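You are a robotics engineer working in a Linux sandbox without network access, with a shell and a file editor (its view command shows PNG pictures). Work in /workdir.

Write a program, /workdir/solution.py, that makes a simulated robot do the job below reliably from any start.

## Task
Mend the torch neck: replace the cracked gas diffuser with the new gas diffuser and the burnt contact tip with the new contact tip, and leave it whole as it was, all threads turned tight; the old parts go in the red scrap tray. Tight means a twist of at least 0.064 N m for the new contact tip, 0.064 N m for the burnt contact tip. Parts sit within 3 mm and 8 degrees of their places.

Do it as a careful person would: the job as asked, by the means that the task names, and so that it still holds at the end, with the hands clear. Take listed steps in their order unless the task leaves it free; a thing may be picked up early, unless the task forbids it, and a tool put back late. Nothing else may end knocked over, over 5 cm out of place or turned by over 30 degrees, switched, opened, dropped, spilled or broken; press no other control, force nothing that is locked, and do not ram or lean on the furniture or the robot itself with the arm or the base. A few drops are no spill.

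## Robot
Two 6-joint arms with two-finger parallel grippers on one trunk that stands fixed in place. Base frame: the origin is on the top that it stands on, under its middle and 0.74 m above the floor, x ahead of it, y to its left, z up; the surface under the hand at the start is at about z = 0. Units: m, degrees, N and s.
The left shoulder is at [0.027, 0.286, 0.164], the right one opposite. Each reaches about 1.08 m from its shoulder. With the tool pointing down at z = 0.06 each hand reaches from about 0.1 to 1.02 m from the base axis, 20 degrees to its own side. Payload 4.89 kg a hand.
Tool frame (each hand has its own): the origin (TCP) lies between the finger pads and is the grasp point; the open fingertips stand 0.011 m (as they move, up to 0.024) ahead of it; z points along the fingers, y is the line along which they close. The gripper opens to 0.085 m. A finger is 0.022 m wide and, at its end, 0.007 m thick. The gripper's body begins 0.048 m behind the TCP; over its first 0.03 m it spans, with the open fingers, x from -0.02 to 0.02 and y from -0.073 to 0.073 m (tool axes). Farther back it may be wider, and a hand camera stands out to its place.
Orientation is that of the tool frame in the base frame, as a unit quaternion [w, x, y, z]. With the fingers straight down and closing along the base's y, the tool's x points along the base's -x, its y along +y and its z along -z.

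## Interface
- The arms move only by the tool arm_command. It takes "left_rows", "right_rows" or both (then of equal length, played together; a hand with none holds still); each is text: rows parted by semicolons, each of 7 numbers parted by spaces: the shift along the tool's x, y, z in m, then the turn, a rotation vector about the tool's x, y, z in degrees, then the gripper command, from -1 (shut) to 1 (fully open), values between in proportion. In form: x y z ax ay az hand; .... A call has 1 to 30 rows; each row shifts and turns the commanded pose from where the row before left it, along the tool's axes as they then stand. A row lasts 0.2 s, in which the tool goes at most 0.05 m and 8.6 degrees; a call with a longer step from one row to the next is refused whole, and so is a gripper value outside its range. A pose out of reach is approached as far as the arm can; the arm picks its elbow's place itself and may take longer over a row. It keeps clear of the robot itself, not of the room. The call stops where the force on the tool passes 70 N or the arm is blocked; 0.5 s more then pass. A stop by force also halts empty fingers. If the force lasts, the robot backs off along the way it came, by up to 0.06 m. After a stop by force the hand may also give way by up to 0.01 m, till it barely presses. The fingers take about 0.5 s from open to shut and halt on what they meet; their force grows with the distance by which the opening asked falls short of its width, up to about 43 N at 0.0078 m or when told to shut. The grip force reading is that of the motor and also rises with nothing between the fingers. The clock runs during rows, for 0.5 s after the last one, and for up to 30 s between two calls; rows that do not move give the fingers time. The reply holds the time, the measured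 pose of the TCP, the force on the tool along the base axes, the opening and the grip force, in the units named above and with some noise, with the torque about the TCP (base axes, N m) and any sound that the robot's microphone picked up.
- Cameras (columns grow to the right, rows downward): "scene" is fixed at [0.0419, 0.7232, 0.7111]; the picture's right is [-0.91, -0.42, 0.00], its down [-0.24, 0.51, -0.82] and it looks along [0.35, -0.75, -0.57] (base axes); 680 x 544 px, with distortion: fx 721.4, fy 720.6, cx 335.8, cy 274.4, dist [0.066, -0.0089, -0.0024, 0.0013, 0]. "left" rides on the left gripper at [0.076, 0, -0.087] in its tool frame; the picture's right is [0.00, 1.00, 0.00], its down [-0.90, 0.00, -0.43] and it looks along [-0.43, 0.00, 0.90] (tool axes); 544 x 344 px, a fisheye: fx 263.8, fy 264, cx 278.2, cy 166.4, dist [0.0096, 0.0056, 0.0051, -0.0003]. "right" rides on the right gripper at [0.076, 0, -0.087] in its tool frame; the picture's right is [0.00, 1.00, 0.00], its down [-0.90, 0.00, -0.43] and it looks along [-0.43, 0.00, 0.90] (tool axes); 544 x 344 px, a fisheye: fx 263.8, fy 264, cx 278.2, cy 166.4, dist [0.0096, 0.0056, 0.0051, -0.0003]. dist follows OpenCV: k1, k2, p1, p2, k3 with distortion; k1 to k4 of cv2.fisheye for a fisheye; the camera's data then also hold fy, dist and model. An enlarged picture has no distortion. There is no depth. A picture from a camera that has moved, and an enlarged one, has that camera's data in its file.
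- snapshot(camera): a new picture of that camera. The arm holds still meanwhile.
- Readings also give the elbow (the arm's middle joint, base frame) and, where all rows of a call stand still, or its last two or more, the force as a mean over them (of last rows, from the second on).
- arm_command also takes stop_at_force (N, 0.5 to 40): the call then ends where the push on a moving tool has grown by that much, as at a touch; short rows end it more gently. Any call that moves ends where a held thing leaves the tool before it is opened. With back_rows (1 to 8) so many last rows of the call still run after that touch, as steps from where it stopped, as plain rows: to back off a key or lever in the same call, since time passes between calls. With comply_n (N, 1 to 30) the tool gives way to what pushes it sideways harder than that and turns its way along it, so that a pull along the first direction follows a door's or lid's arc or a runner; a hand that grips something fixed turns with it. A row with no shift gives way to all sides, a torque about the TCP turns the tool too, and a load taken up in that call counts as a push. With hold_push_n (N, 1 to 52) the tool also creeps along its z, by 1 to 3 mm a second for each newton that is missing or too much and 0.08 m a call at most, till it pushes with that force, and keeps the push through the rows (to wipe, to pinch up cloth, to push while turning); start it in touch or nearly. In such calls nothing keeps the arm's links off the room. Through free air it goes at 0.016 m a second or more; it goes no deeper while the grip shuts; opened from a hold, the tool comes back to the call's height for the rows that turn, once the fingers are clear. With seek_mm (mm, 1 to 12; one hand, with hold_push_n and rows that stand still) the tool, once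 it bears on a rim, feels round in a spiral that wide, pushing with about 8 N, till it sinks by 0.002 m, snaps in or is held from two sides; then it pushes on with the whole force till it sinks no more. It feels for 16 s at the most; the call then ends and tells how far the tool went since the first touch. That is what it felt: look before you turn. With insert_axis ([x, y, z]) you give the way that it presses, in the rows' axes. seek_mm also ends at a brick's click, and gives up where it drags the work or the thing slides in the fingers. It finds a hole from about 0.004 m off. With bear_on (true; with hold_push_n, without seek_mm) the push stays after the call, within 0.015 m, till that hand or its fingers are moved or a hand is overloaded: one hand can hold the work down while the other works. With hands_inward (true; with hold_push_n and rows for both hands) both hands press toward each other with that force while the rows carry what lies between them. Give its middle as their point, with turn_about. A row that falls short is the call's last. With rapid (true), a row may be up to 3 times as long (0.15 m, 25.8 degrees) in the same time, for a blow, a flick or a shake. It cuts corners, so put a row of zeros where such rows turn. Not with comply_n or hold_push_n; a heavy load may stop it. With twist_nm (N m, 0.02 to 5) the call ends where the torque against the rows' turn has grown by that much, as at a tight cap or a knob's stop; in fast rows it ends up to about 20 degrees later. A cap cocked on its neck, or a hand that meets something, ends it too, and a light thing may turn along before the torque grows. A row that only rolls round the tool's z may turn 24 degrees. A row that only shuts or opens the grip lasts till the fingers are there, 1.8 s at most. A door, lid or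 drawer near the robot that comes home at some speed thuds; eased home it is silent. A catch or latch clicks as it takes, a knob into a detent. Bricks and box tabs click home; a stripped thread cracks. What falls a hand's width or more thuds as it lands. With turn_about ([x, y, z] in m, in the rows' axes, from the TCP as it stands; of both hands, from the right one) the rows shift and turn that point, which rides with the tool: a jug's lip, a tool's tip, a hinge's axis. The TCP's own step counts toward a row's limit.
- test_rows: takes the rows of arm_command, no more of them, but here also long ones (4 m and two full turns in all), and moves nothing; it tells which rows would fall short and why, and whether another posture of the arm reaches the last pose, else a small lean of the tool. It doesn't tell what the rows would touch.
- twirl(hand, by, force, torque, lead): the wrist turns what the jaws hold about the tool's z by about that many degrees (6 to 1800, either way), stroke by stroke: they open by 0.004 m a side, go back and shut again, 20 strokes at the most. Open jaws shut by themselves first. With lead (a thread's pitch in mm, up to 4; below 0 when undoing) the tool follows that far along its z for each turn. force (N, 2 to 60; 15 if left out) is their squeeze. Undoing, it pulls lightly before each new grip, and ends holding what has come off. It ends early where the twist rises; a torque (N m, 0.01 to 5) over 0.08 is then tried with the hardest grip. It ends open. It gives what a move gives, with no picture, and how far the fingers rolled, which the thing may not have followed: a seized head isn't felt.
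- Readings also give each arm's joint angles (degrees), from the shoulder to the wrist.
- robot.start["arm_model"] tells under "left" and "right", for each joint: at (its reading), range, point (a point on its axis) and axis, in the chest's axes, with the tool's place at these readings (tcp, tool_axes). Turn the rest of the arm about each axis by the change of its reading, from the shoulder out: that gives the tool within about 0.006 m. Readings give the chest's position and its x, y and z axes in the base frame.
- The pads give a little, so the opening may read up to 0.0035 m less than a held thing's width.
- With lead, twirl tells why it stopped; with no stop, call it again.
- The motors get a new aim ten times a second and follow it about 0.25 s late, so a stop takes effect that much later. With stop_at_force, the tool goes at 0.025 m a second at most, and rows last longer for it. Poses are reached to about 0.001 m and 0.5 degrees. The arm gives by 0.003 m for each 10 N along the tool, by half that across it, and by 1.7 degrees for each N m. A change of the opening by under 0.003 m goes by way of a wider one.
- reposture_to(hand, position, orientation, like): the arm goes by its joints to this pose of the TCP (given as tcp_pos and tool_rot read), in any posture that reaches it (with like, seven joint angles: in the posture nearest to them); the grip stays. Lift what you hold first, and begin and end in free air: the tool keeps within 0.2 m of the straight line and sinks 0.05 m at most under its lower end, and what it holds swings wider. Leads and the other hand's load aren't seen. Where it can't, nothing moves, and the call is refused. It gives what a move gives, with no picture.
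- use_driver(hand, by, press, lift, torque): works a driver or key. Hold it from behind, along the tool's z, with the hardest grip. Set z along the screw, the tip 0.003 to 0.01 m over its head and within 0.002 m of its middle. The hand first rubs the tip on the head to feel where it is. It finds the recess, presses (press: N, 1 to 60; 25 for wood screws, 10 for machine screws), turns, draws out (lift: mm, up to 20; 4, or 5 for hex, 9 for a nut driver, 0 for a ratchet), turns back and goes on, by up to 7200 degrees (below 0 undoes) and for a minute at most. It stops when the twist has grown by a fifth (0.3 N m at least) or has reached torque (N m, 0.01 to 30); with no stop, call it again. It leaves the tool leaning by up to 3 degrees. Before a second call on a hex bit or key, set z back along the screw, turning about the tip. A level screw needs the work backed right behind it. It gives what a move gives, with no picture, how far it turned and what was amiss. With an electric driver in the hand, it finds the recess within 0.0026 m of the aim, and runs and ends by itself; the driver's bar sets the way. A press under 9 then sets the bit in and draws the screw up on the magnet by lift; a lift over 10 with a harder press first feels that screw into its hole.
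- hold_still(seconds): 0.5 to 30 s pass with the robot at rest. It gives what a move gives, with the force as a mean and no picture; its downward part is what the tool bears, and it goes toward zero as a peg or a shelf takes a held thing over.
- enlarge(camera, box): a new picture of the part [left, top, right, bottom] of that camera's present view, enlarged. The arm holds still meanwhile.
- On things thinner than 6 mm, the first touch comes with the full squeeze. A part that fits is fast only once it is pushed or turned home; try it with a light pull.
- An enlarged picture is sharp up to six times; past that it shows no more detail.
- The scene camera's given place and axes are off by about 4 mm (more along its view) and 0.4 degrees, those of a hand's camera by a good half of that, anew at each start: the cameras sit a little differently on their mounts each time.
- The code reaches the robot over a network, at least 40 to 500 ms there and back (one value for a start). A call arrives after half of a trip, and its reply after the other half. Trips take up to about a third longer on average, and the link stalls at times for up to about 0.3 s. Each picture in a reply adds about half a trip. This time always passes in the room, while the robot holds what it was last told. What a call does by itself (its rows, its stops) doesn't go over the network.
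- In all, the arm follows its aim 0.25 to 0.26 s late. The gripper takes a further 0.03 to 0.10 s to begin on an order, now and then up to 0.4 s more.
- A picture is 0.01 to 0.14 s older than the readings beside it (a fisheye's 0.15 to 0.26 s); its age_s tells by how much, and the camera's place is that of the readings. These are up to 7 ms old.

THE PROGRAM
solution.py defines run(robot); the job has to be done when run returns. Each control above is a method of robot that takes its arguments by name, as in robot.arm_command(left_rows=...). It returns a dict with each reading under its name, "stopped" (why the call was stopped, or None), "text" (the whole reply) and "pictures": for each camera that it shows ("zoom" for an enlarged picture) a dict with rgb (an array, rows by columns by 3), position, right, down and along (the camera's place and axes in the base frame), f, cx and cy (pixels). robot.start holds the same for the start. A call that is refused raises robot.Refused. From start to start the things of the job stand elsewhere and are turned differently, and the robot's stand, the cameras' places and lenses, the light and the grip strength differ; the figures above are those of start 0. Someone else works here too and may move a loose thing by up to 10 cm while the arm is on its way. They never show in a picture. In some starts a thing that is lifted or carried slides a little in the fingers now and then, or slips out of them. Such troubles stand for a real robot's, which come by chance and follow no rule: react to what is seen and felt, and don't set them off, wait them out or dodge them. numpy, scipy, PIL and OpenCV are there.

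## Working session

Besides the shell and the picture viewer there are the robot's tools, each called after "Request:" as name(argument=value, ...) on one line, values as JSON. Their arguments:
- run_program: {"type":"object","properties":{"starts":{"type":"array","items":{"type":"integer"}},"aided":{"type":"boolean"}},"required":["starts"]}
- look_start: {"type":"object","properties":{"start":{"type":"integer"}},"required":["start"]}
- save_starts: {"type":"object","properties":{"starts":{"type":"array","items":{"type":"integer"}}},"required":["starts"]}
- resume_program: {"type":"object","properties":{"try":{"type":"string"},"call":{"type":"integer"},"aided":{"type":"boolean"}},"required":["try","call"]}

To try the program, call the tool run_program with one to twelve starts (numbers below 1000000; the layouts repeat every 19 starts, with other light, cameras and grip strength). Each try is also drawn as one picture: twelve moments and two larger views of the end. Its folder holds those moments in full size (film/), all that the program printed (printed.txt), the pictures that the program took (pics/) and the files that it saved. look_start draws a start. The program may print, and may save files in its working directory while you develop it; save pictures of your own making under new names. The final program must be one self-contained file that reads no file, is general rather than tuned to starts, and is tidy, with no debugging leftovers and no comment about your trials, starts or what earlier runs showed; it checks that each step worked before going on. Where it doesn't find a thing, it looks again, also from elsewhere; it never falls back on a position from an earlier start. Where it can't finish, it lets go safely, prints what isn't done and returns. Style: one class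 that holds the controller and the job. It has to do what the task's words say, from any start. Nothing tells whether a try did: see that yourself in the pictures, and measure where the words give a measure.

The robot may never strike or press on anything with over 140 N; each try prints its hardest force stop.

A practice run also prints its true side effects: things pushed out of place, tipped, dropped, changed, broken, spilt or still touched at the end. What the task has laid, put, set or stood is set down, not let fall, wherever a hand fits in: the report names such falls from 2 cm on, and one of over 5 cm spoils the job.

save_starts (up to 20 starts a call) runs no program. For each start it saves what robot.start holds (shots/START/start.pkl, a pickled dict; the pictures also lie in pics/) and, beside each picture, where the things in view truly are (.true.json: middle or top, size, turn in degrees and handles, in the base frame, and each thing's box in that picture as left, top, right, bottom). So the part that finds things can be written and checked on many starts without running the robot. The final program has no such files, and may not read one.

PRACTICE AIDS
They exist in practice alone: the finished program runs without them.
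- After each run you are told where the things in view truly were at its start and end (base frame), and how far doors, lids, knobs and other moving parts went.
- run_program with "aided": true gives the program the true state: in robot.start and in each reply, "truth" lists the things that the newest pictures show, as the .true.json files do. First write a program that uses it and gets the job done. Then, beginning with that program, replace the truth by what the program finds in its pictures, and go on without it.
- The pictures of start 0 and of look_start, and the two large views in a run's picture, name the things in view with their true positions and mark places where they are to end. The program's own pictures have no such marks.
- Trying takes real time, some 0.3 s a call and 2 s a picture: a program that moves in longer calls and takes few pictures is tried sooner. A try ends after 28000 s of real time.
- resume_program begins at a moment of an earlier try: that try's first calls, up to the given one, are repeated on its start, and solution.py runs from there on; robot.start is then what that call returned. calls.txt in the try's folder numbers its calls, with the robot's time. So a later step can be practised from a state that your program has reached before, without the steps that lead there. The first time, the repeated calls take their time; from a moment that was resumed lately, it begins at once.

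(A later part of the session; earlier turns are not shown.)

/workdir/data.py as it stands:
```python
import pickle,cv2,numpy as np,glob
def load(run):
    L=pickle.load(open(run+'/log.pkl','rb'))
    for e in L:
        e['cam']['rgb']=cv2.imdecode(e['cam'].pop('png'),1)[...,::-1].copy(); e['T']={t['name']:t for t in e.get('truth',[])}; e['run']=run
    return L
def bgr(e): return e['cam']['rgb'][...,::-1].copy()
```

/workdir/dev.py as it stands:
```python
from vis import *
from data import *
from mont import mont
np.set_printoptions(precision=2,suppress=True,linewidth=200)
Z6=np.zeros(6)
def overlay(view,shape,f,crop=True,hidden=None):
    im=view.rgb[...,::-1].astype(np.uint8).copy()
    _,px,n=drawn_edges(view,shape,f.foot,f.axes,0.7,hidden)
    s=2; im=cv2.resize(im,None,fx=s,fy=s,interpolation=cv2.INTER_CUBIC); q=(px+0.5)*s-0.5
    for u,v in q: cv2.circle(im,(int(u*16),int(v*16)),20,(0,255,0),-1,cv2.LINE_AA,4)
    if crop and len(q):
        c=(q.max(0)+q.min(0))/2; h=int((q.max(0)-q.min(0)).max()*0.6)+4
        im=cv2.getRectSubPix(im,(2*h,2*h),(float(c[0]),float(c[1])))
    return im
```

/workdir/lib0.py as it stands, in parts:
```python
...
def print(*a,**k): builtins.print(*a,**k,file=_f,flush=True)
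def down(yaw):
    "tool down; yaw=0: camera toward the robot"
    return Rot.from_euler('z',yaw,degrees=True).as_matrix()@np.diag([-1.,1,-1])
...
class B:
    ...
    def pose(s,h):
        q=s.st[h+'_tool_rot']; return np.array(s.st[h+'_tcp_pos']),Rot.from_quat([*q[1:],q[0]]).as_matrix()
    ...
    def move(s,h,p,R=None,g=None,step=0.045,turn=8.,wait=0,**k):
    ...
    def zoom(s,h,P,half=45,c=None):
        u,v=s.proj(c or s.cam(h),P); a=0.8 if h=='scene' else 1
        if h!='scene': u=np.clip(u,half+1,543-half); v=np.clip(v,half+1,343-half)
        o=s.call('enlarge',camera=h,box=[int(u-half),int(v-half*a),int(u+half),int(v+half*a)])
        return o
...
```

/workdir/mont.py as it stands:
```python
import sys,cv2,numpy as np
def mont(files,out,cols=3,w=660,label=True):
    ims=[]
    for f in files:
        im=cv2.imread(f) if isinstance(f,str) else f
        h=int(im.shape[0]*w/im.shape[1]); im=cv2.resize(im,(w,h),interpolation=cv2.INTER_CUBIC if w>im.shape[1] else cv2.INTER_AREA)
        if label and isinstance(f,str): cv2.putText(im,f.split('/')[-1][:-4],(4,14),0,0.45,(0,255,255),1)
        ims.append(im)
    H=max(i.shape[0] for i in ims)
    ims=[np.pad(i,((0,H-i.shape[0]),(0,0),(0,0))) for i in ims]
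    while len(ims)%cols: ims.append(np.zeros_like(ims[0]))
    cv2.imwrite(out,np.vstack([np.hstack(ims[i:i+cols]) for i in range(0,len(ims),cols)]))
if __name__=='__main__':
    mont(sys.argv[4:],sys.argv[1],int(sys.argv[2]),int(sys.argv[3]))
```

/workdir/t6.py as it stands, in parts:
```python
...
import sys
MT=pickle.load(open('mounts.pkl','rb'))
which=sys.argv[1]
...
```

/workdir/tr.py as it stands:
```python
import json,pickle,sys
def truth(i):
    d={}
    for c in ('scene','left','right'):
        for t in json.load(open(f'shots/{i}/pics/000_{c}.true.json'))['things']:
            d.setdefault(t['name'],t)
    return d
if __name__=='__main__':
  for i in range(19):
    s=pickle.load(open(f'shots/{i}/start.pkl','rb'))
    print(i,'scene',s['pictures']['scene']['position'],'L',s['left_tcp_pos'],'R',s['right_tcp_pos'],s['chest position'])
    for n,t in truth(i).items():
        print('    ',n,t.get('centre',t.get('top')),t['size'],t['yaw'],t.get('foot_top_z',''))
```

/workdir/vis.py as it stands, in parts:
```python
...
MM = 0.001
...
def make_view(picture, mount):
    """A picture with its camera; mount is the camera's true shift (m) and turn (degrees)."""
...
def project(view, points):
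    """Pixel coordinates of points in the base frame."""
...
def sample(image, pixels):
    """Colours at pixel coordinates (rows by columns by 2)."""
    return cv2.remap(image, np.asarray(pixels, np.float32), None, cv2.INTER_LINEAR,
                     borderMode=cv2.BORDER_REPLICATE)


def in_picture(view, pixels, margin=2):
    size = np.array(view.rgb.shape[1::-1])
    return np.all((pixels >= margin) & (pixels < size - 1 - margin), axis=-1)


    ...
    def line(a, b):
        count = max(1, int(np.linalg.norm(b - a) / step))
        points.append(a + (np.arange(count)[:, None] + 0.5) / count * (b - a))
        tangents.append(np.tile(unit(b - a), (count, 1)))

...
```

View /workdir/pics/a.png

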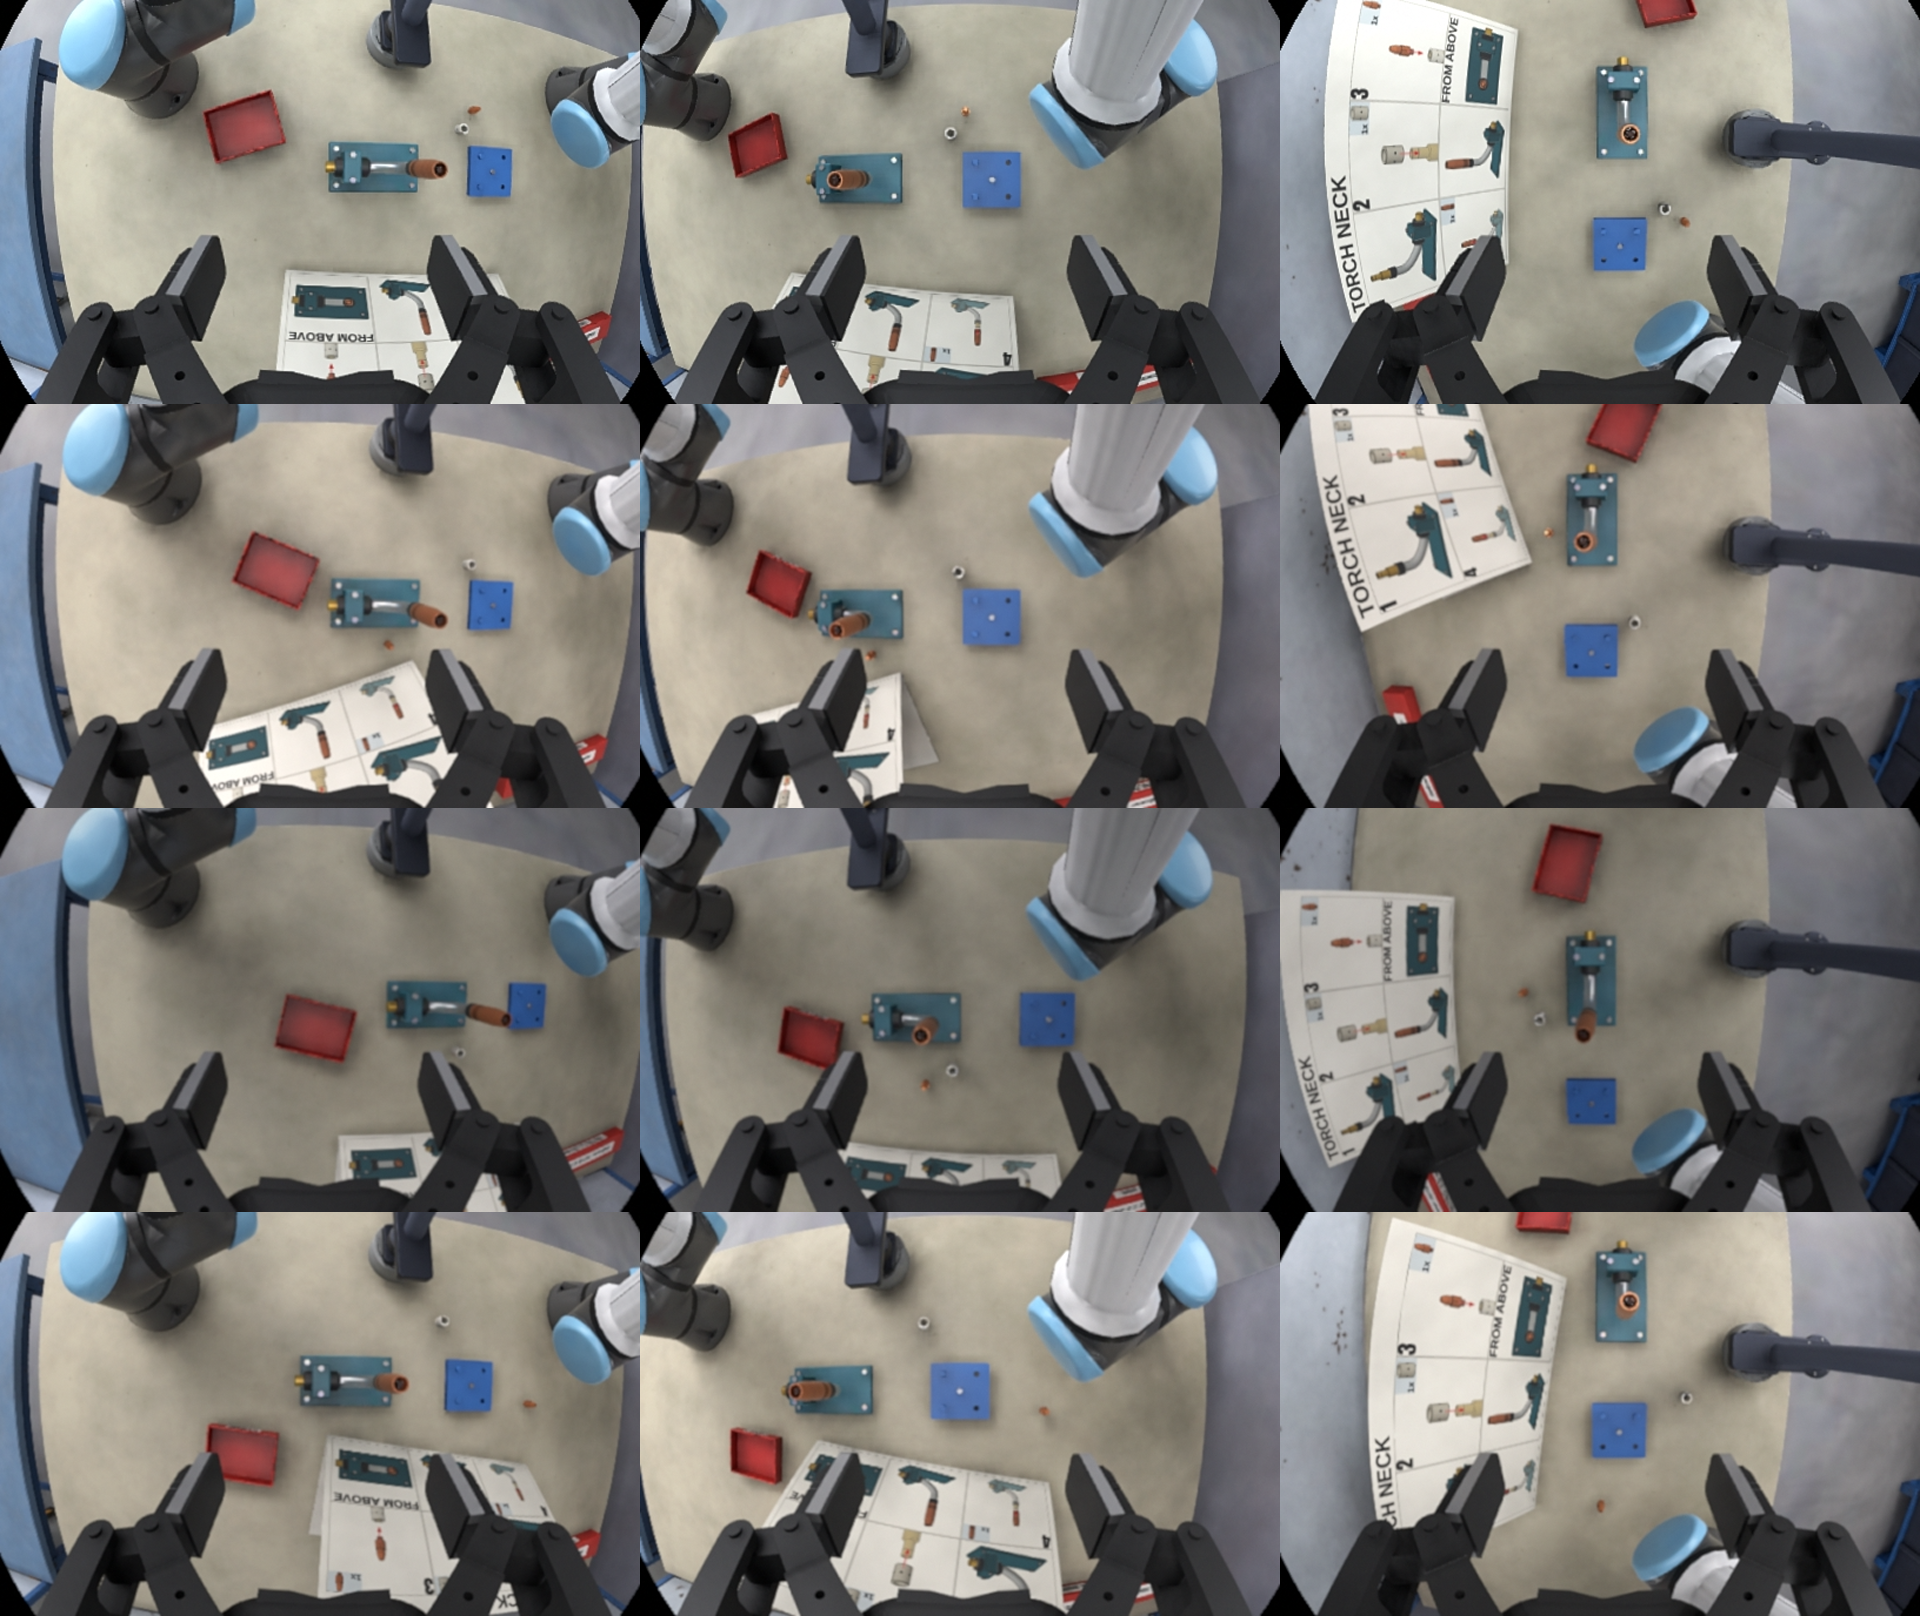

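```bash
cd /workdir; cat > e11.py <<'E'
import cv2
def G(w): return w/0.0425-1
def run(robot):
    b=B(robot); h='right'; b.quiet=True; log=[]
    b.move('left',[0.30,0.42,0.5],down(0))
    c=robot.start['pictures']['scene']; P=np.array([0.40,0.0,0.36]); a=P+[0,0,0.06]-c['position']; a/=np.linalg.norm(a)
    z=np.array([0,0,-1.]); z=z-a*(a@z); z/=np.linalg.norm(z)
    for tag,R in (('side',np.column_stack([np.cross(-a,z),-a,z])),('front',np.column_stack([a,np.cross(z,a),z]))):
        for w in (0.085,0.03,0.012):
            b.move(h,P,R,G(w),wait=3); b.move(h,P,R,G(w),wait=1); p,Rm=b.pose(h); print(tag,p-P,b.st['right_gripper_width'])
            o=b.zoom('scene',p-Rm[:,2]*0.11,170); cc=dict(o['pictures']['zoom']); cc['png']=cv2.imencode('.png',cc.pop('rgb')[...,::-1])[1]
            log.append(dict(tag=tag,cam=cc,pose=(p,Rm),w=b.st['right_gripper_width']))
    pickle.dump(log,open('log.pkl','wb'))
E
cat lib0.py e11.py > solution.py; cat e8.py | head -40
```

```text
def G(w): return w/0.0425-1
def run(robot):
    b=B(robot); b.quiet=True; D=down(0); res=[]
    def test(h,pts):
        p,R=b.cmd[h]; rows=[]
        for q,Q in pts:
            rows.append([*(R.T@(np.array(q)-p)),*Rot.from_matrix(R.T@Q).as_rotvec(degrees=True),0]); p,R=np.array(q),Q
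        t=robot.test_rows(**{h+'_rows':b.txt(rows)})['text']
        if 'every' in t: return 'ok'
        return t[t.index('(')+1:].split(';')[0].replace('the arm would meet the','')+' '+t.split('short by')[1][:7]
    b.move('right',[0.3,-0.1,0.3],down(45))
    for a in range(0,141,10):
        o=b.move('left',[0.06+0.38*np.cos(np.radians(a)),0.42+0.38*np.sin(np.radians(a)),0.5],down(a))
        if a in (30,70,110): b.call('snapshot',camera='left')
        if a in (70,100,140):
            print(a,o['left_joint angles'],o['left_elbow'],o['stopped'])
            for name,P in (('tip10',(0.041,0.242)),('dif14',(0.066,0.163)),('tip11',(0.26,0.28)),('tip14',(0.275,0.309)),('d18',(0.296,0.282)),('x',(0.15,0.3)),('y',(0.35,0.38))):
                print('R',name,[test('right',[([0.2,P[1],0.25],down(yaw)),([*P,0.25],down(yaw)),([*P,0.03],down(yaw))]) for yaw in (0,70,140)])
        if a==100:
            b.move('right',[0.3,0.0,0.45],down(90)@Rot.from_euler('y',-60,degrees=True).as_matrix()); b.call('snapshot',camera='right'); b.move('right',[0.3,-0.1,0.3],down(45))
```

Request:
run_program(starts=[0], aided=true)

```text
start 0: the program crashed; ended at 5 s after 4 calls; force stops 0; side effects: none; picture: runs/016_start0/film.png
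truly, at the start (base frame, m): new gas diffuser middle [0.372, 0.123, 0.011], turned 70.0 degrees; new contact tip middle [0.192, -0.014, 0.019], turned -63.0 degrees; gas nozzle middle [0.275, 0.05, 0.152], turned -90.0 degrees; burnt contact tip middle [0.275, 0.05, 0.169], turned -90.0 degrees; red scrap tray top [0.175, -0.141, 0.004], turned -63.0 degrees; leaflet middle [0.576, 0.067, 0.133], turned -107.0 degrees
truly, at the end (base frame, m): new gas diffuser middle [0.372, 0.123, 0.011], turned 70.0 degrees; new contact tip middle [0.192, -0.014, 0.019], turned -63.0 degrees; gas nozzle middle [0.275, 0.05, 0.152], turned -90.0 degrees; burnt contact tip middle [0.275, 0.05, 0.169], turned -90.0 degrees; red scrap tray top [0.175, -0.141, 0.004], turned -63.0 degrees; leaflet middle [0.576, 0.067, 0.133], turned -107.0 degrees; red scrap tray middle [0.175, -0.141, 0.013], turned -63.0 degrees
Traceback (most recent call last):
  File "solution.py", line 99, in run
    o=b.zoom('scene',p-Rm[:,2]*0.11,170); cc=dict(o['pictures']['zoom']); cc['png']=cv2.imencode('.png',cc.pop('rgb')[...,::-1])[1]
  File "solution.py", line 76, in zoom
    o=s.call('enlarge',camera=h,box=[int(u-half),int(v-half*a),int(u+half),int(v+half*a)])
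  File "solution.py", line 17, in call
    o=getattr(s.r,name)(**k); s.n+=1
Refused: -99 is not a number from 0 to 544
```

```bash
cd /workdir; sed -i 's/P=np.array(\[0.40,0.0,0.36\])/P=np.array([0.33,-0.12,0.17])/; s/o=b.zoom(.scene.,p-Rm\[:,2\]\*0.11,170)/u,v=b.proj(c,p-Rm[:,2]*0.11); o=b.call("enlarge",camera="scene",box=[int(u-150),0,int(u+150),240])/; s/b.move(.left.,\[0.30,0.42,0.5\],down(0))/b.move("left",[0.40,0.62,0.5],down(0)); b.move(h,[0.33,-0.12,0.4])/' e11.py; cat lib0.py e11.py > solution.py
```

```text
(no output)
```

Request:
run_program(starts=[0], aided=true)

```text
start 0: the program ran to its end; ended at 23 s after 20 calls; force stops 0; side effects: none; picture: runs/017_start0/film.png
truly, at the start (base frame, m): new gas diffuser middle [0.372, 0.123, 0.011], turned 70.0 degrees; new contact tip middle [0.192, -0.014, 0.019], turned -63.0 degrees; gas nozzle middle [0.275, 0.05, 0.152], turned -90.0 degrees; burnt contact tip middle [0.275, 0.05, 0.169], turned -90.0 degrees; red scrap tray top [0.175, -0.141, 0.004], turned -63.0 degrees; leaflet middle [0.576, 0.067, 0.133], turned -107.0 degrees
truly, at the end (base frame, m): new gas diffuser middle [0.372, 0.123, 0.011], turned 70.0 degrees; new contact tip middle [0.192, -0.014, 0.019], turned -63.0 degrees; gas nozzle middle [0.275, 0.05, 0.152], turned -90.0 degrees; burnt contact tip middle [0.275, 0.05, 0.169], turned -90.0 degrees; red scrap tray top [0.175, -0.141, 0.004], turned -63.0 degrees; red scrap tray middle [0.175, -0.141, 0.013], turned -63.0 degrees; leaflet middle [0.576, 0.067, 0.133], turned -107.0 degrees
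```

```bash
cd /workdir; cat runs/017_start0/out.txt; cat > t7.py <<'E'
from dev import *
L=load('runs/017_start0'); ims=[]; s=3
for e in L:
    if e['tag']=='side' and e['w']<0.08 and e['w']>0.02: continue
    v=make_view(e['cam'],Z6); p,R=e['pose']; ax=R[:,0] if e['tag']=='side' else R[:,1]
    lo,hi=(-70,130) if e['tag']=='side' else (-90,90)
    Z,X=np.meshgrid(np.arange(-260*s,40*s)/s,np.arange(lo*s,hi*s)/s,indexing='ij')
    im=sample(v.rgb,project(v,p+X[...,None]*MM*ax+Z[...,None]*MM*R[:,2]))[...,::-1]; im=(255*(im/255)**0.6).astype(np.uint8).copy()
    for z in range(-260,40,20): cv2.line(im,(0,(z+260)*s),(999,(z+260)*s),(0,200,0),1); cv2.putText(im,str(z),(0,(z+260)*s-2),0,0.4,(0,255,255))
    for x in range(lo//20*20+20,hi,20): cv2.line(im,((x-lo)*s,0),((x-lo)*s,999),(0,200,0),1); cv2.putText(im,str(x),((x-lo)*s+2,890),0,0.4,(0,255,255))
    ims.append(im)
cv2.imwrite('pics/a.png',np.hstack(ims[1:]))
E
python3 t7.py
```

```text
side [0.0007 0.0017 0.0002] 0.0852
side [0.0007 0.0017 0.0002] 0.0301
side [0.0007 0.0017 0.0001] 0.012
front [-0.0002 -0.0005 -0.0005] 0.0849
front [-0.0002 -0.0005 -0.0005] 0.0301
front [-0.0002 -0.0005 -0.0005] 0.0121
```

View /workdir/pics/a.png

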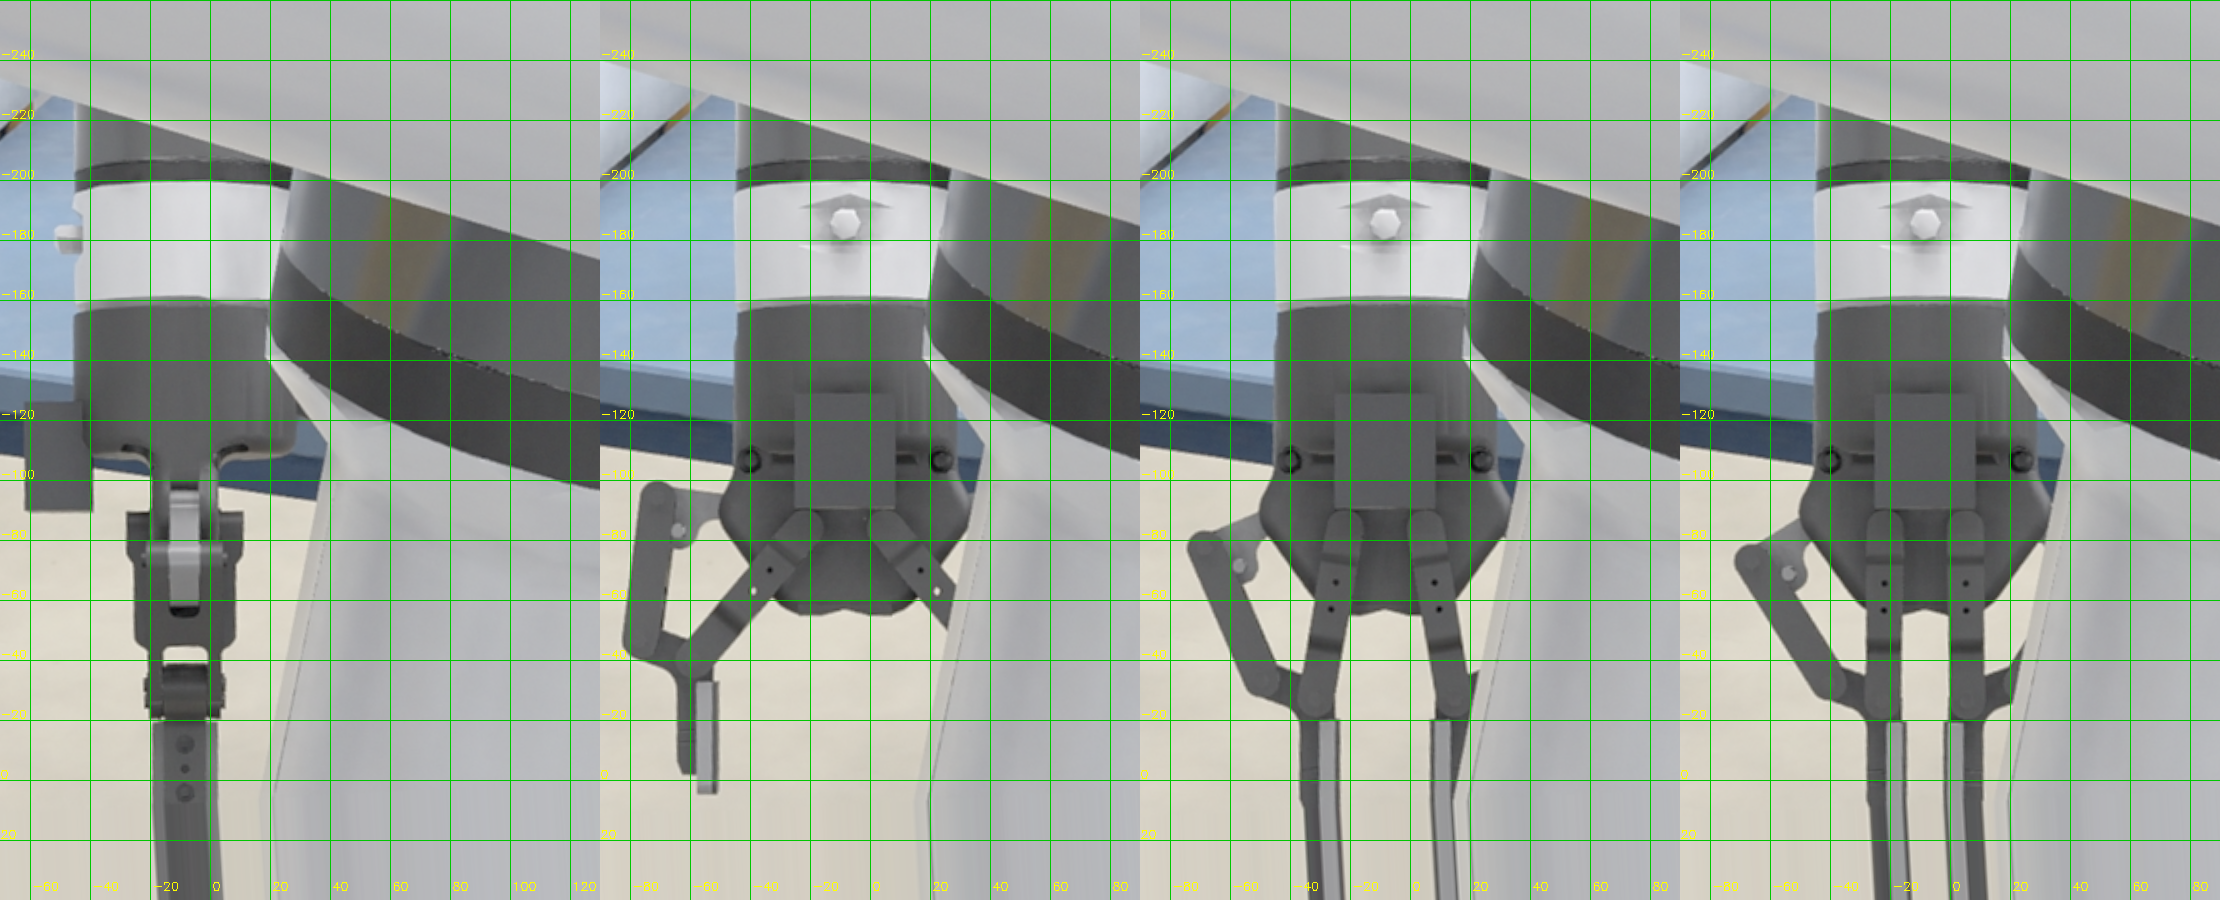

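```bash
cd /workdir; python3 - <<'E'
s=open('e11.py').read()
s=s.replace('b.move("left",[0.40,0.62,0.5],down(0)); ','''
    p=b.pose('left')[0]; a0=np.degrees(np.arctan2(p[1]-0.42,p[0]-0.06)); b.move('left',[p[0],p[1],0.5])
    for a in np.linspace(a0,140,12):
        o=b.move('left',[0.06+0.32*np.cos(np.radians(a)),0.42+0.32*np.sin(np.radians(a)),0.58],down(a-a0)); print(a,b.pose('left')[0],o['left_joint angles'],o['left_elbow'],o['stopped'])
    ''').replace("[0.33,-0.12,0.17]","[0.33,-0.12,0.13]").replace("(0.085,0.03,0.012)","(0.085,0.03)")
open('e11.py','w').write(s)
E
cat lib0.py e11.py > solution.py
```

```text
(no output)
```

Request:
run_program(starts=[0], aided=true)

```text
start 0: the program ran to its end; ended at 29 s after 26 calls; force stops 0; side effects: none; picture: runs/018_start0/film.png
truly, at the start (base frame, m): new gas diffuser middle [0.372, 0.123, 0.011], turned 70.0 degrees; new contact tip middle [0.192, -0.014, 0.019], turned -63.0 degrees; gas nozzle middle [0.275, 0.05, 0.152], turned -90.0 degrees; burnt contact tip middle [0.275, 0.05, 0.169], turned -90.0 degrees; red scrap tray top [0.175, -0.141, 0.004], turned -63.0 degrees; leaflet middle [0.576, 0.067, 0.133], turned -107.0 degrees
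truly, at the end (base frame, m): new gas diffuser middle [0.372, 0.123, 0.011], turned 70.0 degrees; new contact tip middle [0.192, -0.014, 0.019], turned -63.0 degrees; gas nozzle middle [0.275, 0.05, 0.152], turned -90.0 degrees; burnt contact tip middle [0.275, 0.05, 0.169], turned -90.0 degrees; red scrap tray top [0.175, -0.141, 0.004], turned -63.0 degrees; red scrap tray middle [0.175, -0.141, 0.013], turned -63.0 degrees; leaflet middle [0.576, 0.067, 0.133], turned -107.0 degrees
```

```bash
cd /workdir; cat runs/018_start0/out.txt; sed -i "s/017_/018_/; s/^    if e\['tag'\]=='side' and.*$//" t7.py; python3 t7.py
```

```text
-31.55294134902788 [0.3342 0.2522 0.5794] [6.7, -15.4, 0.0, 66.3, 51.1, 89.9, 6.7] [-0.0534, 0.4276, 0.5744] None
-15.957219408207163 [0.3673 0.3321 0.5798] [-8.9, -15.3, 0.0, 66.0, 50.4, 89.8, 6.8] [-0.0476, 0.3971, 0.5729] None
-0.36149746738644595 [0.3799 0.4166 0.5782] [-24.5, -15.5, 0.0, 66.5, 50.8, 89.6, 6.8] [-0.0433, 0.3673, 0.576] None
15.23422447343427 [0.3706 0.5024 0.5789] [-39.7, -15.4, 0.0, 66.4, 51.0, 89.8, 7.0] [-0.022, 0.3423, 0.577] None
30.829946414254987 [0.3352 0.5842 0.58  ] [-55.5, -15.5, 0.0, 66.3, 51.0, 90.0, 6.8] [-0.0004, 0.3214, 0.5747] None
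46.4256683550757 [0.2792 0.6511 0.5794] [-71.7, -15.7, 0.0, 66.5, 50.8, 89.6, 6.4] [0.0276, 0.3073, 0.5721] None
62.021390295896424 [0.2106 0.7033 0.581 ] [-87.0, -15.1, 0.0, 65.6, 50.3, 89.7, 6.4] [0.0624, 0.308, 0.5751] None
77.61711223671715 [0.1304 0.7338 0.5812] [-102.1, -15.0, 0.0, 65.5, 50.3, 89.9, 6.9] [0.0936, 0.312, 0.5752] None
93.21283417753786 [0.0433 0.739  0.5801] [-118.1, -15.3, 0.0, 65.9, 50.3, 89.6, 6.6] [0.1192, 0.3231, 0.574] None
108.80855611835857 [-0.0427  0.7222  0.5792] [-133.8, -15.5, 0.0, 66.2, 50.6, 89.7, 6.6] [0.1413, 0.3431, 0.5734] None
124.40427805917928 [-0.1211  0.6831  0.5803] [-149.5, -15.6, 0.0, 66.2, 50.7, 89.8, 6.3] [0.163, 0.3665, 0.5722] None
140.0 [-0.1831  0.6249  0.5807] [-165.0, -15.5, 0.0, 65.9, 50.2, 89.8, 6.6] [0.1697, 0.395, 0.5749] None
side [-0.0002 -0.0009  0.0031] 0.0852
side [-0.0002 -0.0009  0.0031] 0.0301
front [0.     0.0001 0.0001] 0.0854
front [0.     0.0001 0.0001] 0.0304
```

View /workdir/pics/a.png

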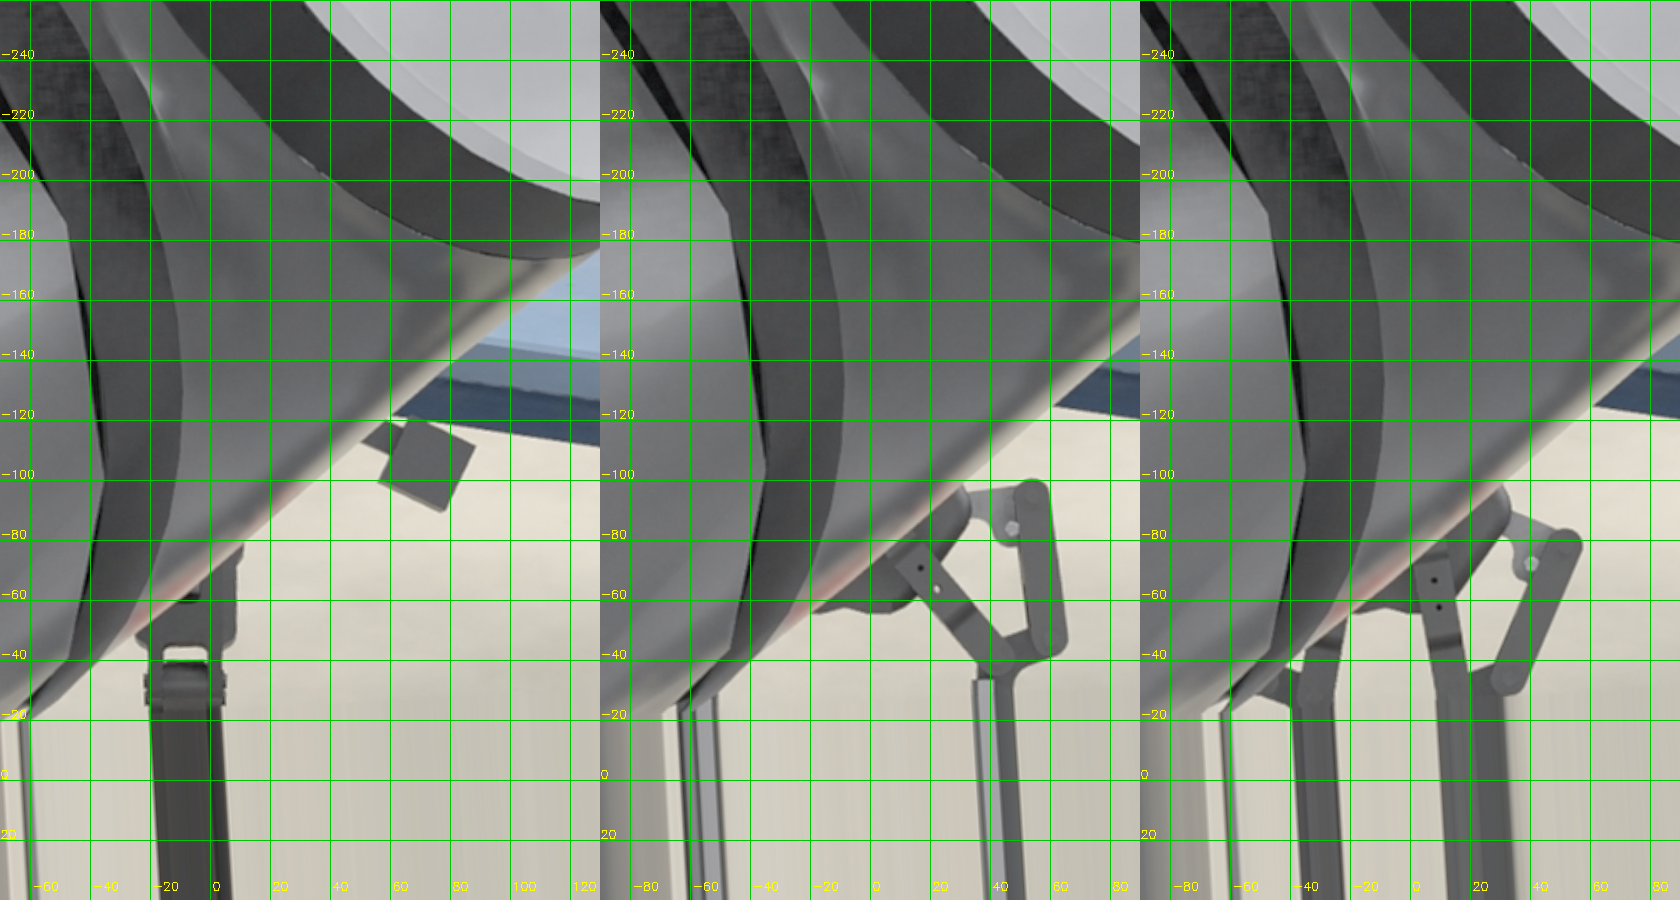

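```bash
cd /workdir; cat > t8.py <<'E'
from dev import *
import pickle
MT=pickle.load(open('mounts.pkl','rb'))
L=load('runs/011_start102'); m,foot=MT['011_start102']
def ortho(v,O,a,b,ra,rb,s=4):
    B,A=np.meshgrid(np.arange(rb[1]*s,rb[0]*s,-1)/s,np.arange(ra[0]*s,ra[1]*s)/s,indexing='ij')
    im=sample(v.rgb,project(v,O+A[...,None]*MM*np.array(a)+B[...,None]*MM*np.array(b)))[...,::-1]; im=(255*(im/255)**0.7).astype(np.uint8).copy()
    for z in range(rb[0],rb[1],20): cv2.line(im,(0,(rb[1]-z)*s),(1999,(rb[1]-z)*s),(0,200,0),1); cv2.putText(im,str(z),(0,(rb[1]-z)*s-2),0,0.4,(0,255,255))
    for x in range(ra[0],ra[1],20): cv2.line(im,((x-ra[0])*s,0),((x-ra[0])*s,1999),(0,200,0),1); cv2.putText(im,str(x),((x-ra[0])*s+2,12),0,0.4,(0,255,255))
    return im
S=[make_view(e['cam'],m) for e in L if e['tag']=='survey']
O=foot*[1,1,0]
ims=[ortho(S[2],O+[0,0,.008],[0,1,0],[-1,0,0],(-160,60),(-60,60)),ortho(S[0],O+[0,0,.06],[0,1,0],[-1,0,0],(-160,60),(-60,60))]
a=np.hstack(ims)
ims=[]
for i in range(19):
    s=pickle.load(open(f'shots/{i}/start.pkl','rb')); c=s['pictures']['scene']; print(i,c['position'],c['along'])
from tr import truth
for i in (int(x) for x in __import__('sys').argv[1:]):
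    s=pickle.load(open(f'shots/{i}/start.pkl','rb')); c=s['pictures']['scene']; v=make_view(c,Z6); O=np.array([*truth(i)['gas nozzle']['centre'][:2],0])
    ims.append(ortho(v,O,[0,1,0],[0,0,1],(-160,60),(-20,200)))
cv2.imwrite('pics/a.png',np.vstack([a,np.hstack(ims)]))
s=pickle.load(open('shots/0/start.pkl','rb')); print(s['arm_model']['right'])
E
python3 t8.py 2 3
```

```text
0 [0.04 0.72 0.71] [ 0.35 -0.75 -0.57]
1 [0.05 0.69 0.68] [ 0.12 -0.81 -0.57]
2 [-0.11 -0.01  0.84] [ 0.32 -0.07 -0.94]
3 [-0.11  0.03  1.07] [ 0.38 -0.15 -0.91]
4 [0.09 0.65 0.76] [ 0.27 -0.68 -0.69]
5 [-0.08 -0.05  1.07] [ 0.35  0.01 -0.93]
6 [-0.07 -0.03  1.05] [ 0.41 -0.04 -0.91]
7 [ 0.11 -0.85  0.72] [ 0.25  0.75 -0.61]
8 [0.09 0.66 0.71] [ 0.31 -0.7  -0.64]
9 [0.11 0.03 1.06] [ 0.23  0.02 -0.97]
10 [ 0.26 -0.7   0.82] [ 0.06  0.65 -0.75]
11 [-0.14 -0.01  1.08] [ 0.48  0.02 -0.88]
12 [-0.05  0.14  1.07] [ 0.33 -0.34 -0.88]
13 [-0.07 -0.76  0.62] [ 0.41  0.75 -0.51]
14 [-0.45 -0.22  0.71] [ 0.7   0.47 -0.54]
15 [0.21 1.12 0.61] [ 0.01 -0.94 -0.33]
16 [0.06 0.64 0.71] [ 0.29 -0.69 -0.67]
17 [-0.21 -0.37  0.91] [ 0.51  0.58 -0.63]
18 [-0.05 -0.4   0.91] [ 0.35  0.57 -0.74]
{'at': [16.33, -5.05, 0.0, 78.88, 73.83, 90.0, 16.34], 'range': [[-170.0, 170.0], [-95.0, 112.0], [0.0, 0.0], [2.0, 164.0], [-66.0, 273.0], [-170.0, 170.0], [-175.0, 175.0]], 'point': [[0.06, -0.42, 0.0], [0.0212, -0.2876, 0.0], [0.0212, -0.2876, 0.0], [0.0222, -0.4238, 0.4234], [0.3835, -0.3179, 0.5325], [0.3478, -0.1961, 0.5325], [0.4437, -0.168, 0.4325]], 'axis': [[0.0, 0.0, 1.0], [-0.2811, 0.9597, 0.0], [0.0, 0.0, 0.0], [-0.2811, 0.9597, 0.0], [0.2811, -0.9597, 0.0], [-0.9597, -0.2811, 0.0], [0.0, 0.0, -1.0]], 'slides': [False, False, False, False, False, False, False], 'tcp': [0.4437, -0.168, 0.2905], 'tool_axes': [[-1.0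, 0.0002, 0.0], [0.0002, 1.0, 0.0], [0.0, 0.0, -1.0]]}
```

View /workdir/pics/a.png

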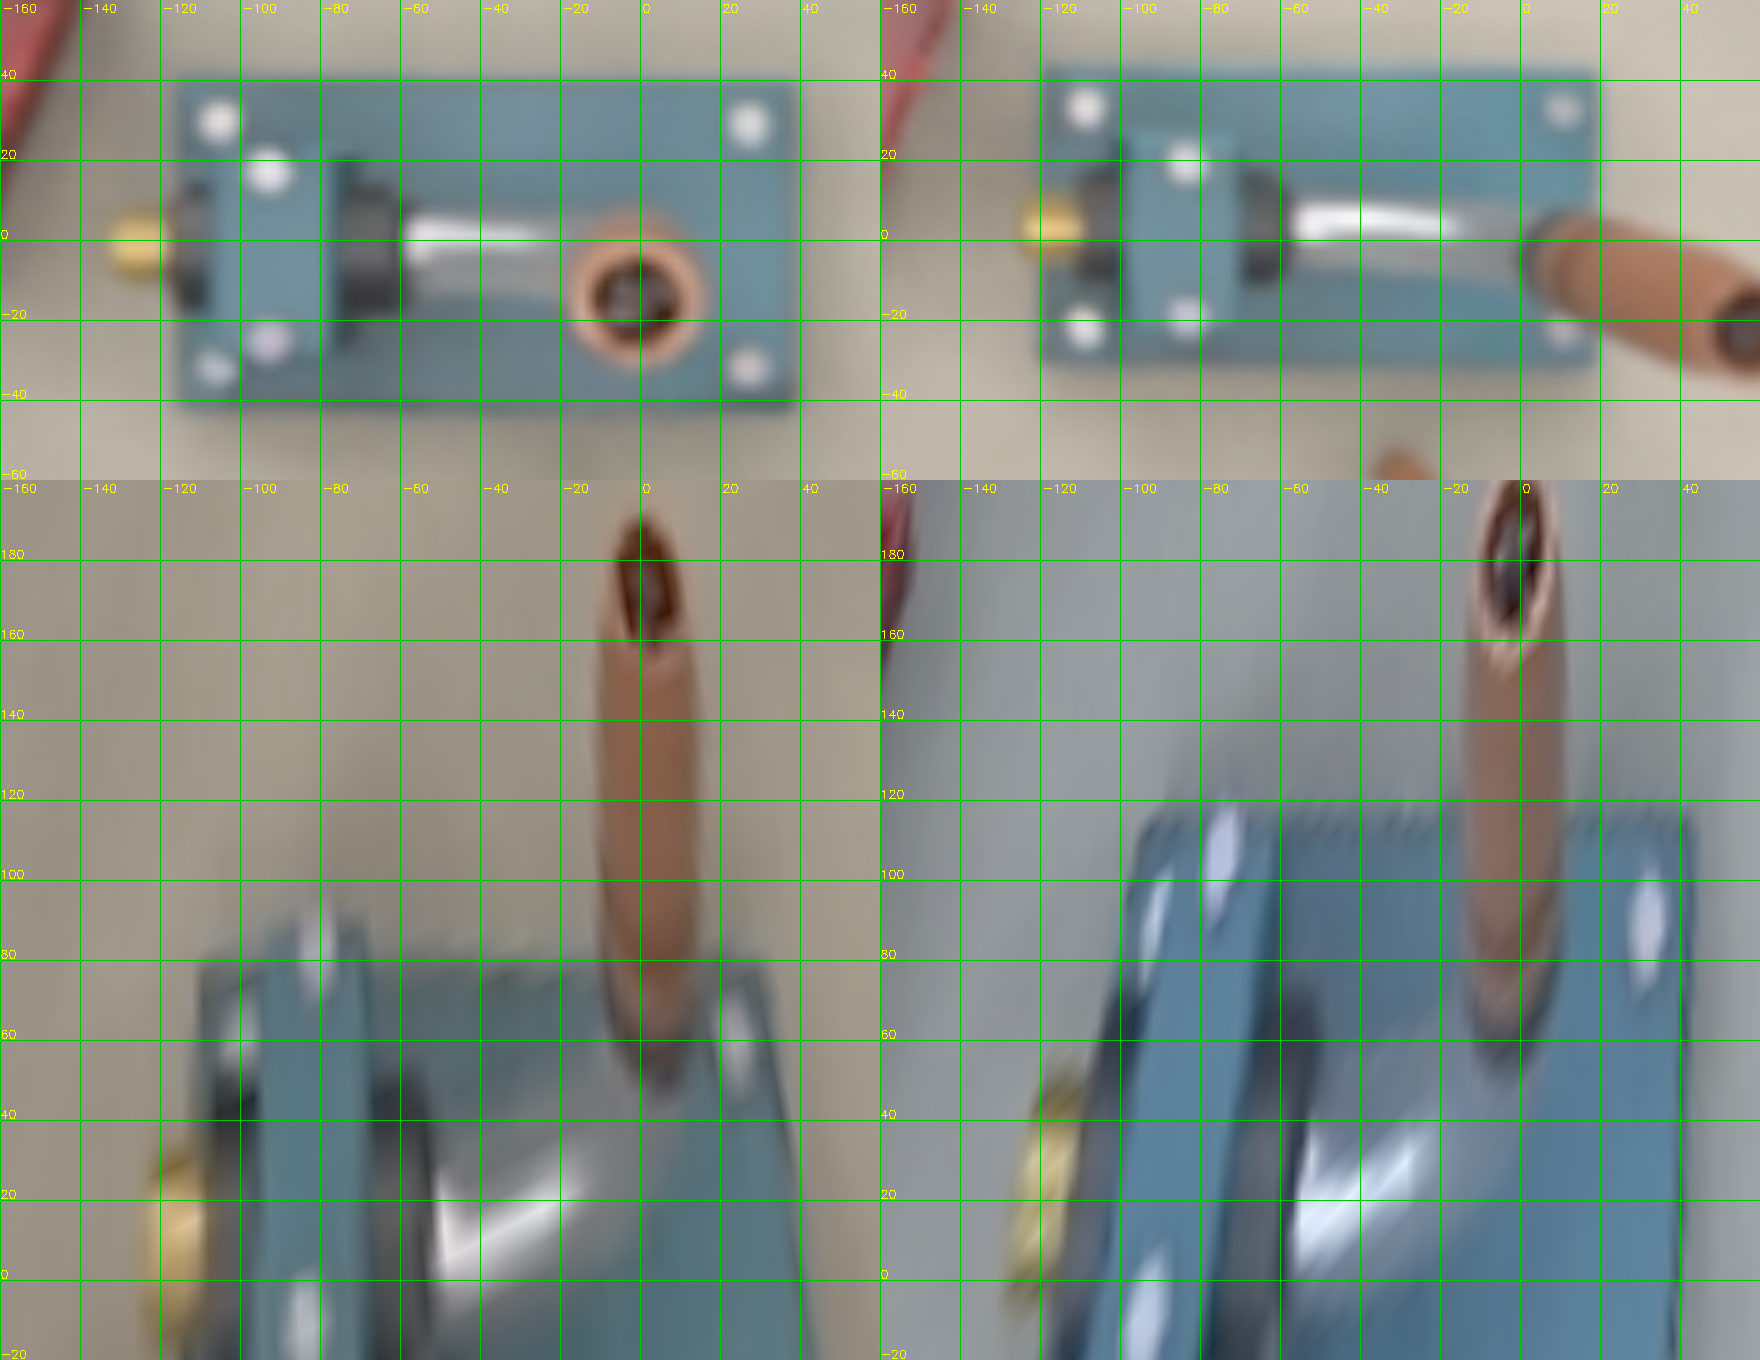

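```bash
cd /workdir; cat > t9.py <<'E'
from dev import *
import pickle
MT=pickle.load(open('mounts.pkl','rb'))
def tone(c,t): q=np.log((c+2)/(t+2)); return np.array([q[0]-q[1],q[2]-q[1],q.mean()])
rows={}
for r in (100,101,102,104,106,107):
    L=load(f'runs/011_start{r}'); m,foot=MT[f'011_start{r}']
    S=[make_view(e['cam'],m) for e in L if e['tag']=='survey']; T={}
    for e in L[:3]: T.update(e['T'])
    g=np.stack(np.meshgrid(np.arange(.1,.35,.005),np.arange(-.3,.3,.005),[0]),-1).reshape(-1,1,3)
    tab=np.median(np.concatenate([sample(v.rgb,project(v,g))[:,0] for v in S]),0); print(r,tab)
    O=foot*[1,1,0]; tr=[t for e in L[:3] for t in e['truth'] if t['name']=='red scrap tray'][0]; tr=np.array(tr.get('top',tr.get('centre')))
    l=T['leaflet']; a=np.radians(l['yaw']+90); n=np.array([np.cos(a),np.sin(a),0]); lp=np.array(l['centre'])*[1,1,0]-n*0.092+[0,0,0.008]
    P=dict(teal=O+[-.028,-.03,.008],blue=O+[-.0,.23,.012],red=tr,nozzle=O+[0,0,.15],tip=np.array(T['new contact tip']['centre']),paper=lp,front=lp-n*.02-[0,0,.008],brass=O+[0,-.12,.034])
    for k,p in P.items():
        for v in S[::2]:
            px=project(v,p)
            if in_picture(v,px) and px[1]<200: rows.setdefault(k,[]).append(tone(sample(v.rgb,px[None,None])[0,0],tab))
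    for e in L:
        for tag,p in (('old tip',O+[0,0,.175]),('old diffuser',O+[-.009,0,.147]),('seated diffuser',O+[-.009,0,.151])):
            if e['tag']==tag: v=make_view(e['cam'],m); rows.setdefault(tag,[]).append(tone(sample(v.smooth,project(v,p)[None,None])[0,0],tab))
for k,v in rows.items(): v=np.array(v); print(k,len(v),'min',v.min(0),'med',np.median(v,0),'max',v.max(0))
E
python3 t9.py
```

```text
100 [159.09 156.   144.5 ]
101 [151.1  145.71 134.25]
102 [155.06 146.32 135.33]
104 [121.72 116.03 105.24]Traceback (most recent call last):
  File "/workdir/t9.py", line 13, in <module>
    l=T['leaflet']; a=np.radians(l['yaw']+90); n=np.array([np.cos(a),np.sin(a),0]); lp=np.array(l['centre'])*[1,1,0]-n*0.092+[0,0,0.008]
      ~^^^^^^^^^^^
KeyError: 'leaflet'
```

```bash
cd /workdir; sed -i "s/l=T\['leaflet'\]/l=truth(r%19)['leaflet']/; s/^import pickle/import pickle\nfrom tr import truth/" t9.py; python3 t9.py
```

```text
100 [159.09 156.   144.5 ]
101 [151.1  145.71 134.25]
102 [155.06 146.32 135.33]
104 [121.72 116.03 105.24]
106 [155.88 148.04 134.79]
107 [130.56 127.53 120.87]
teal 12 min [-0.54 -0.03 -0.43] med [-0.38  0.2  -0.33] max [0.1  0.23 0.13]
blue 6 min [-0.61  0.57 -0.47] med [-0.6   0.58 -0.42] max [-0.56  0.64 -0.34]
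red 9 min [ 0.64  0.07 -0.57] med [ 0.71  0.09 -0.42] max [ 0.88  0.11 -0.31]
nozzle 12 min [ 0.16 -0.27 -1.24] med [ 0.38 -0.21 -0.59] max [ 0.46  0.04 -0.42]
tip 9 min [ 0.21 -0.41 -0.76] med [ 0.43 -0.31 -0.54] max [ 0.47 -0.17  0.33]
paper 6 min [-0.03  0.03  0.16] med [-0.02  0.04  0.28] max [-0.02  0.06  0.33]
front 7 min [-0.   -0.03 -0.01] med [ 0.   -0.03  0.05] max [ 0.01 -0.01  0.11]
brass 12 min [ 0.1  -0.5  -0.38] med [ 0.13 -0.45  0.04] max [ 0.17 -0.39  0.23]
old tip 6 min [ 0.21 -0.03 -1.18] med [ 0.24 -0.01 -1.08] max [ 0.25  0.02 -1.01]
old diffuser 6 min [ 0.09 -0.09 -0.71] med [ 0.1  -0.08 -0.51] max [ 0.11 -0.06 -0.42]
seated diffuser 5 min [-0.03 -0.63 -0.24] med [-0.02  0.05  0.41] max [0.06 0.09 0.46]
```

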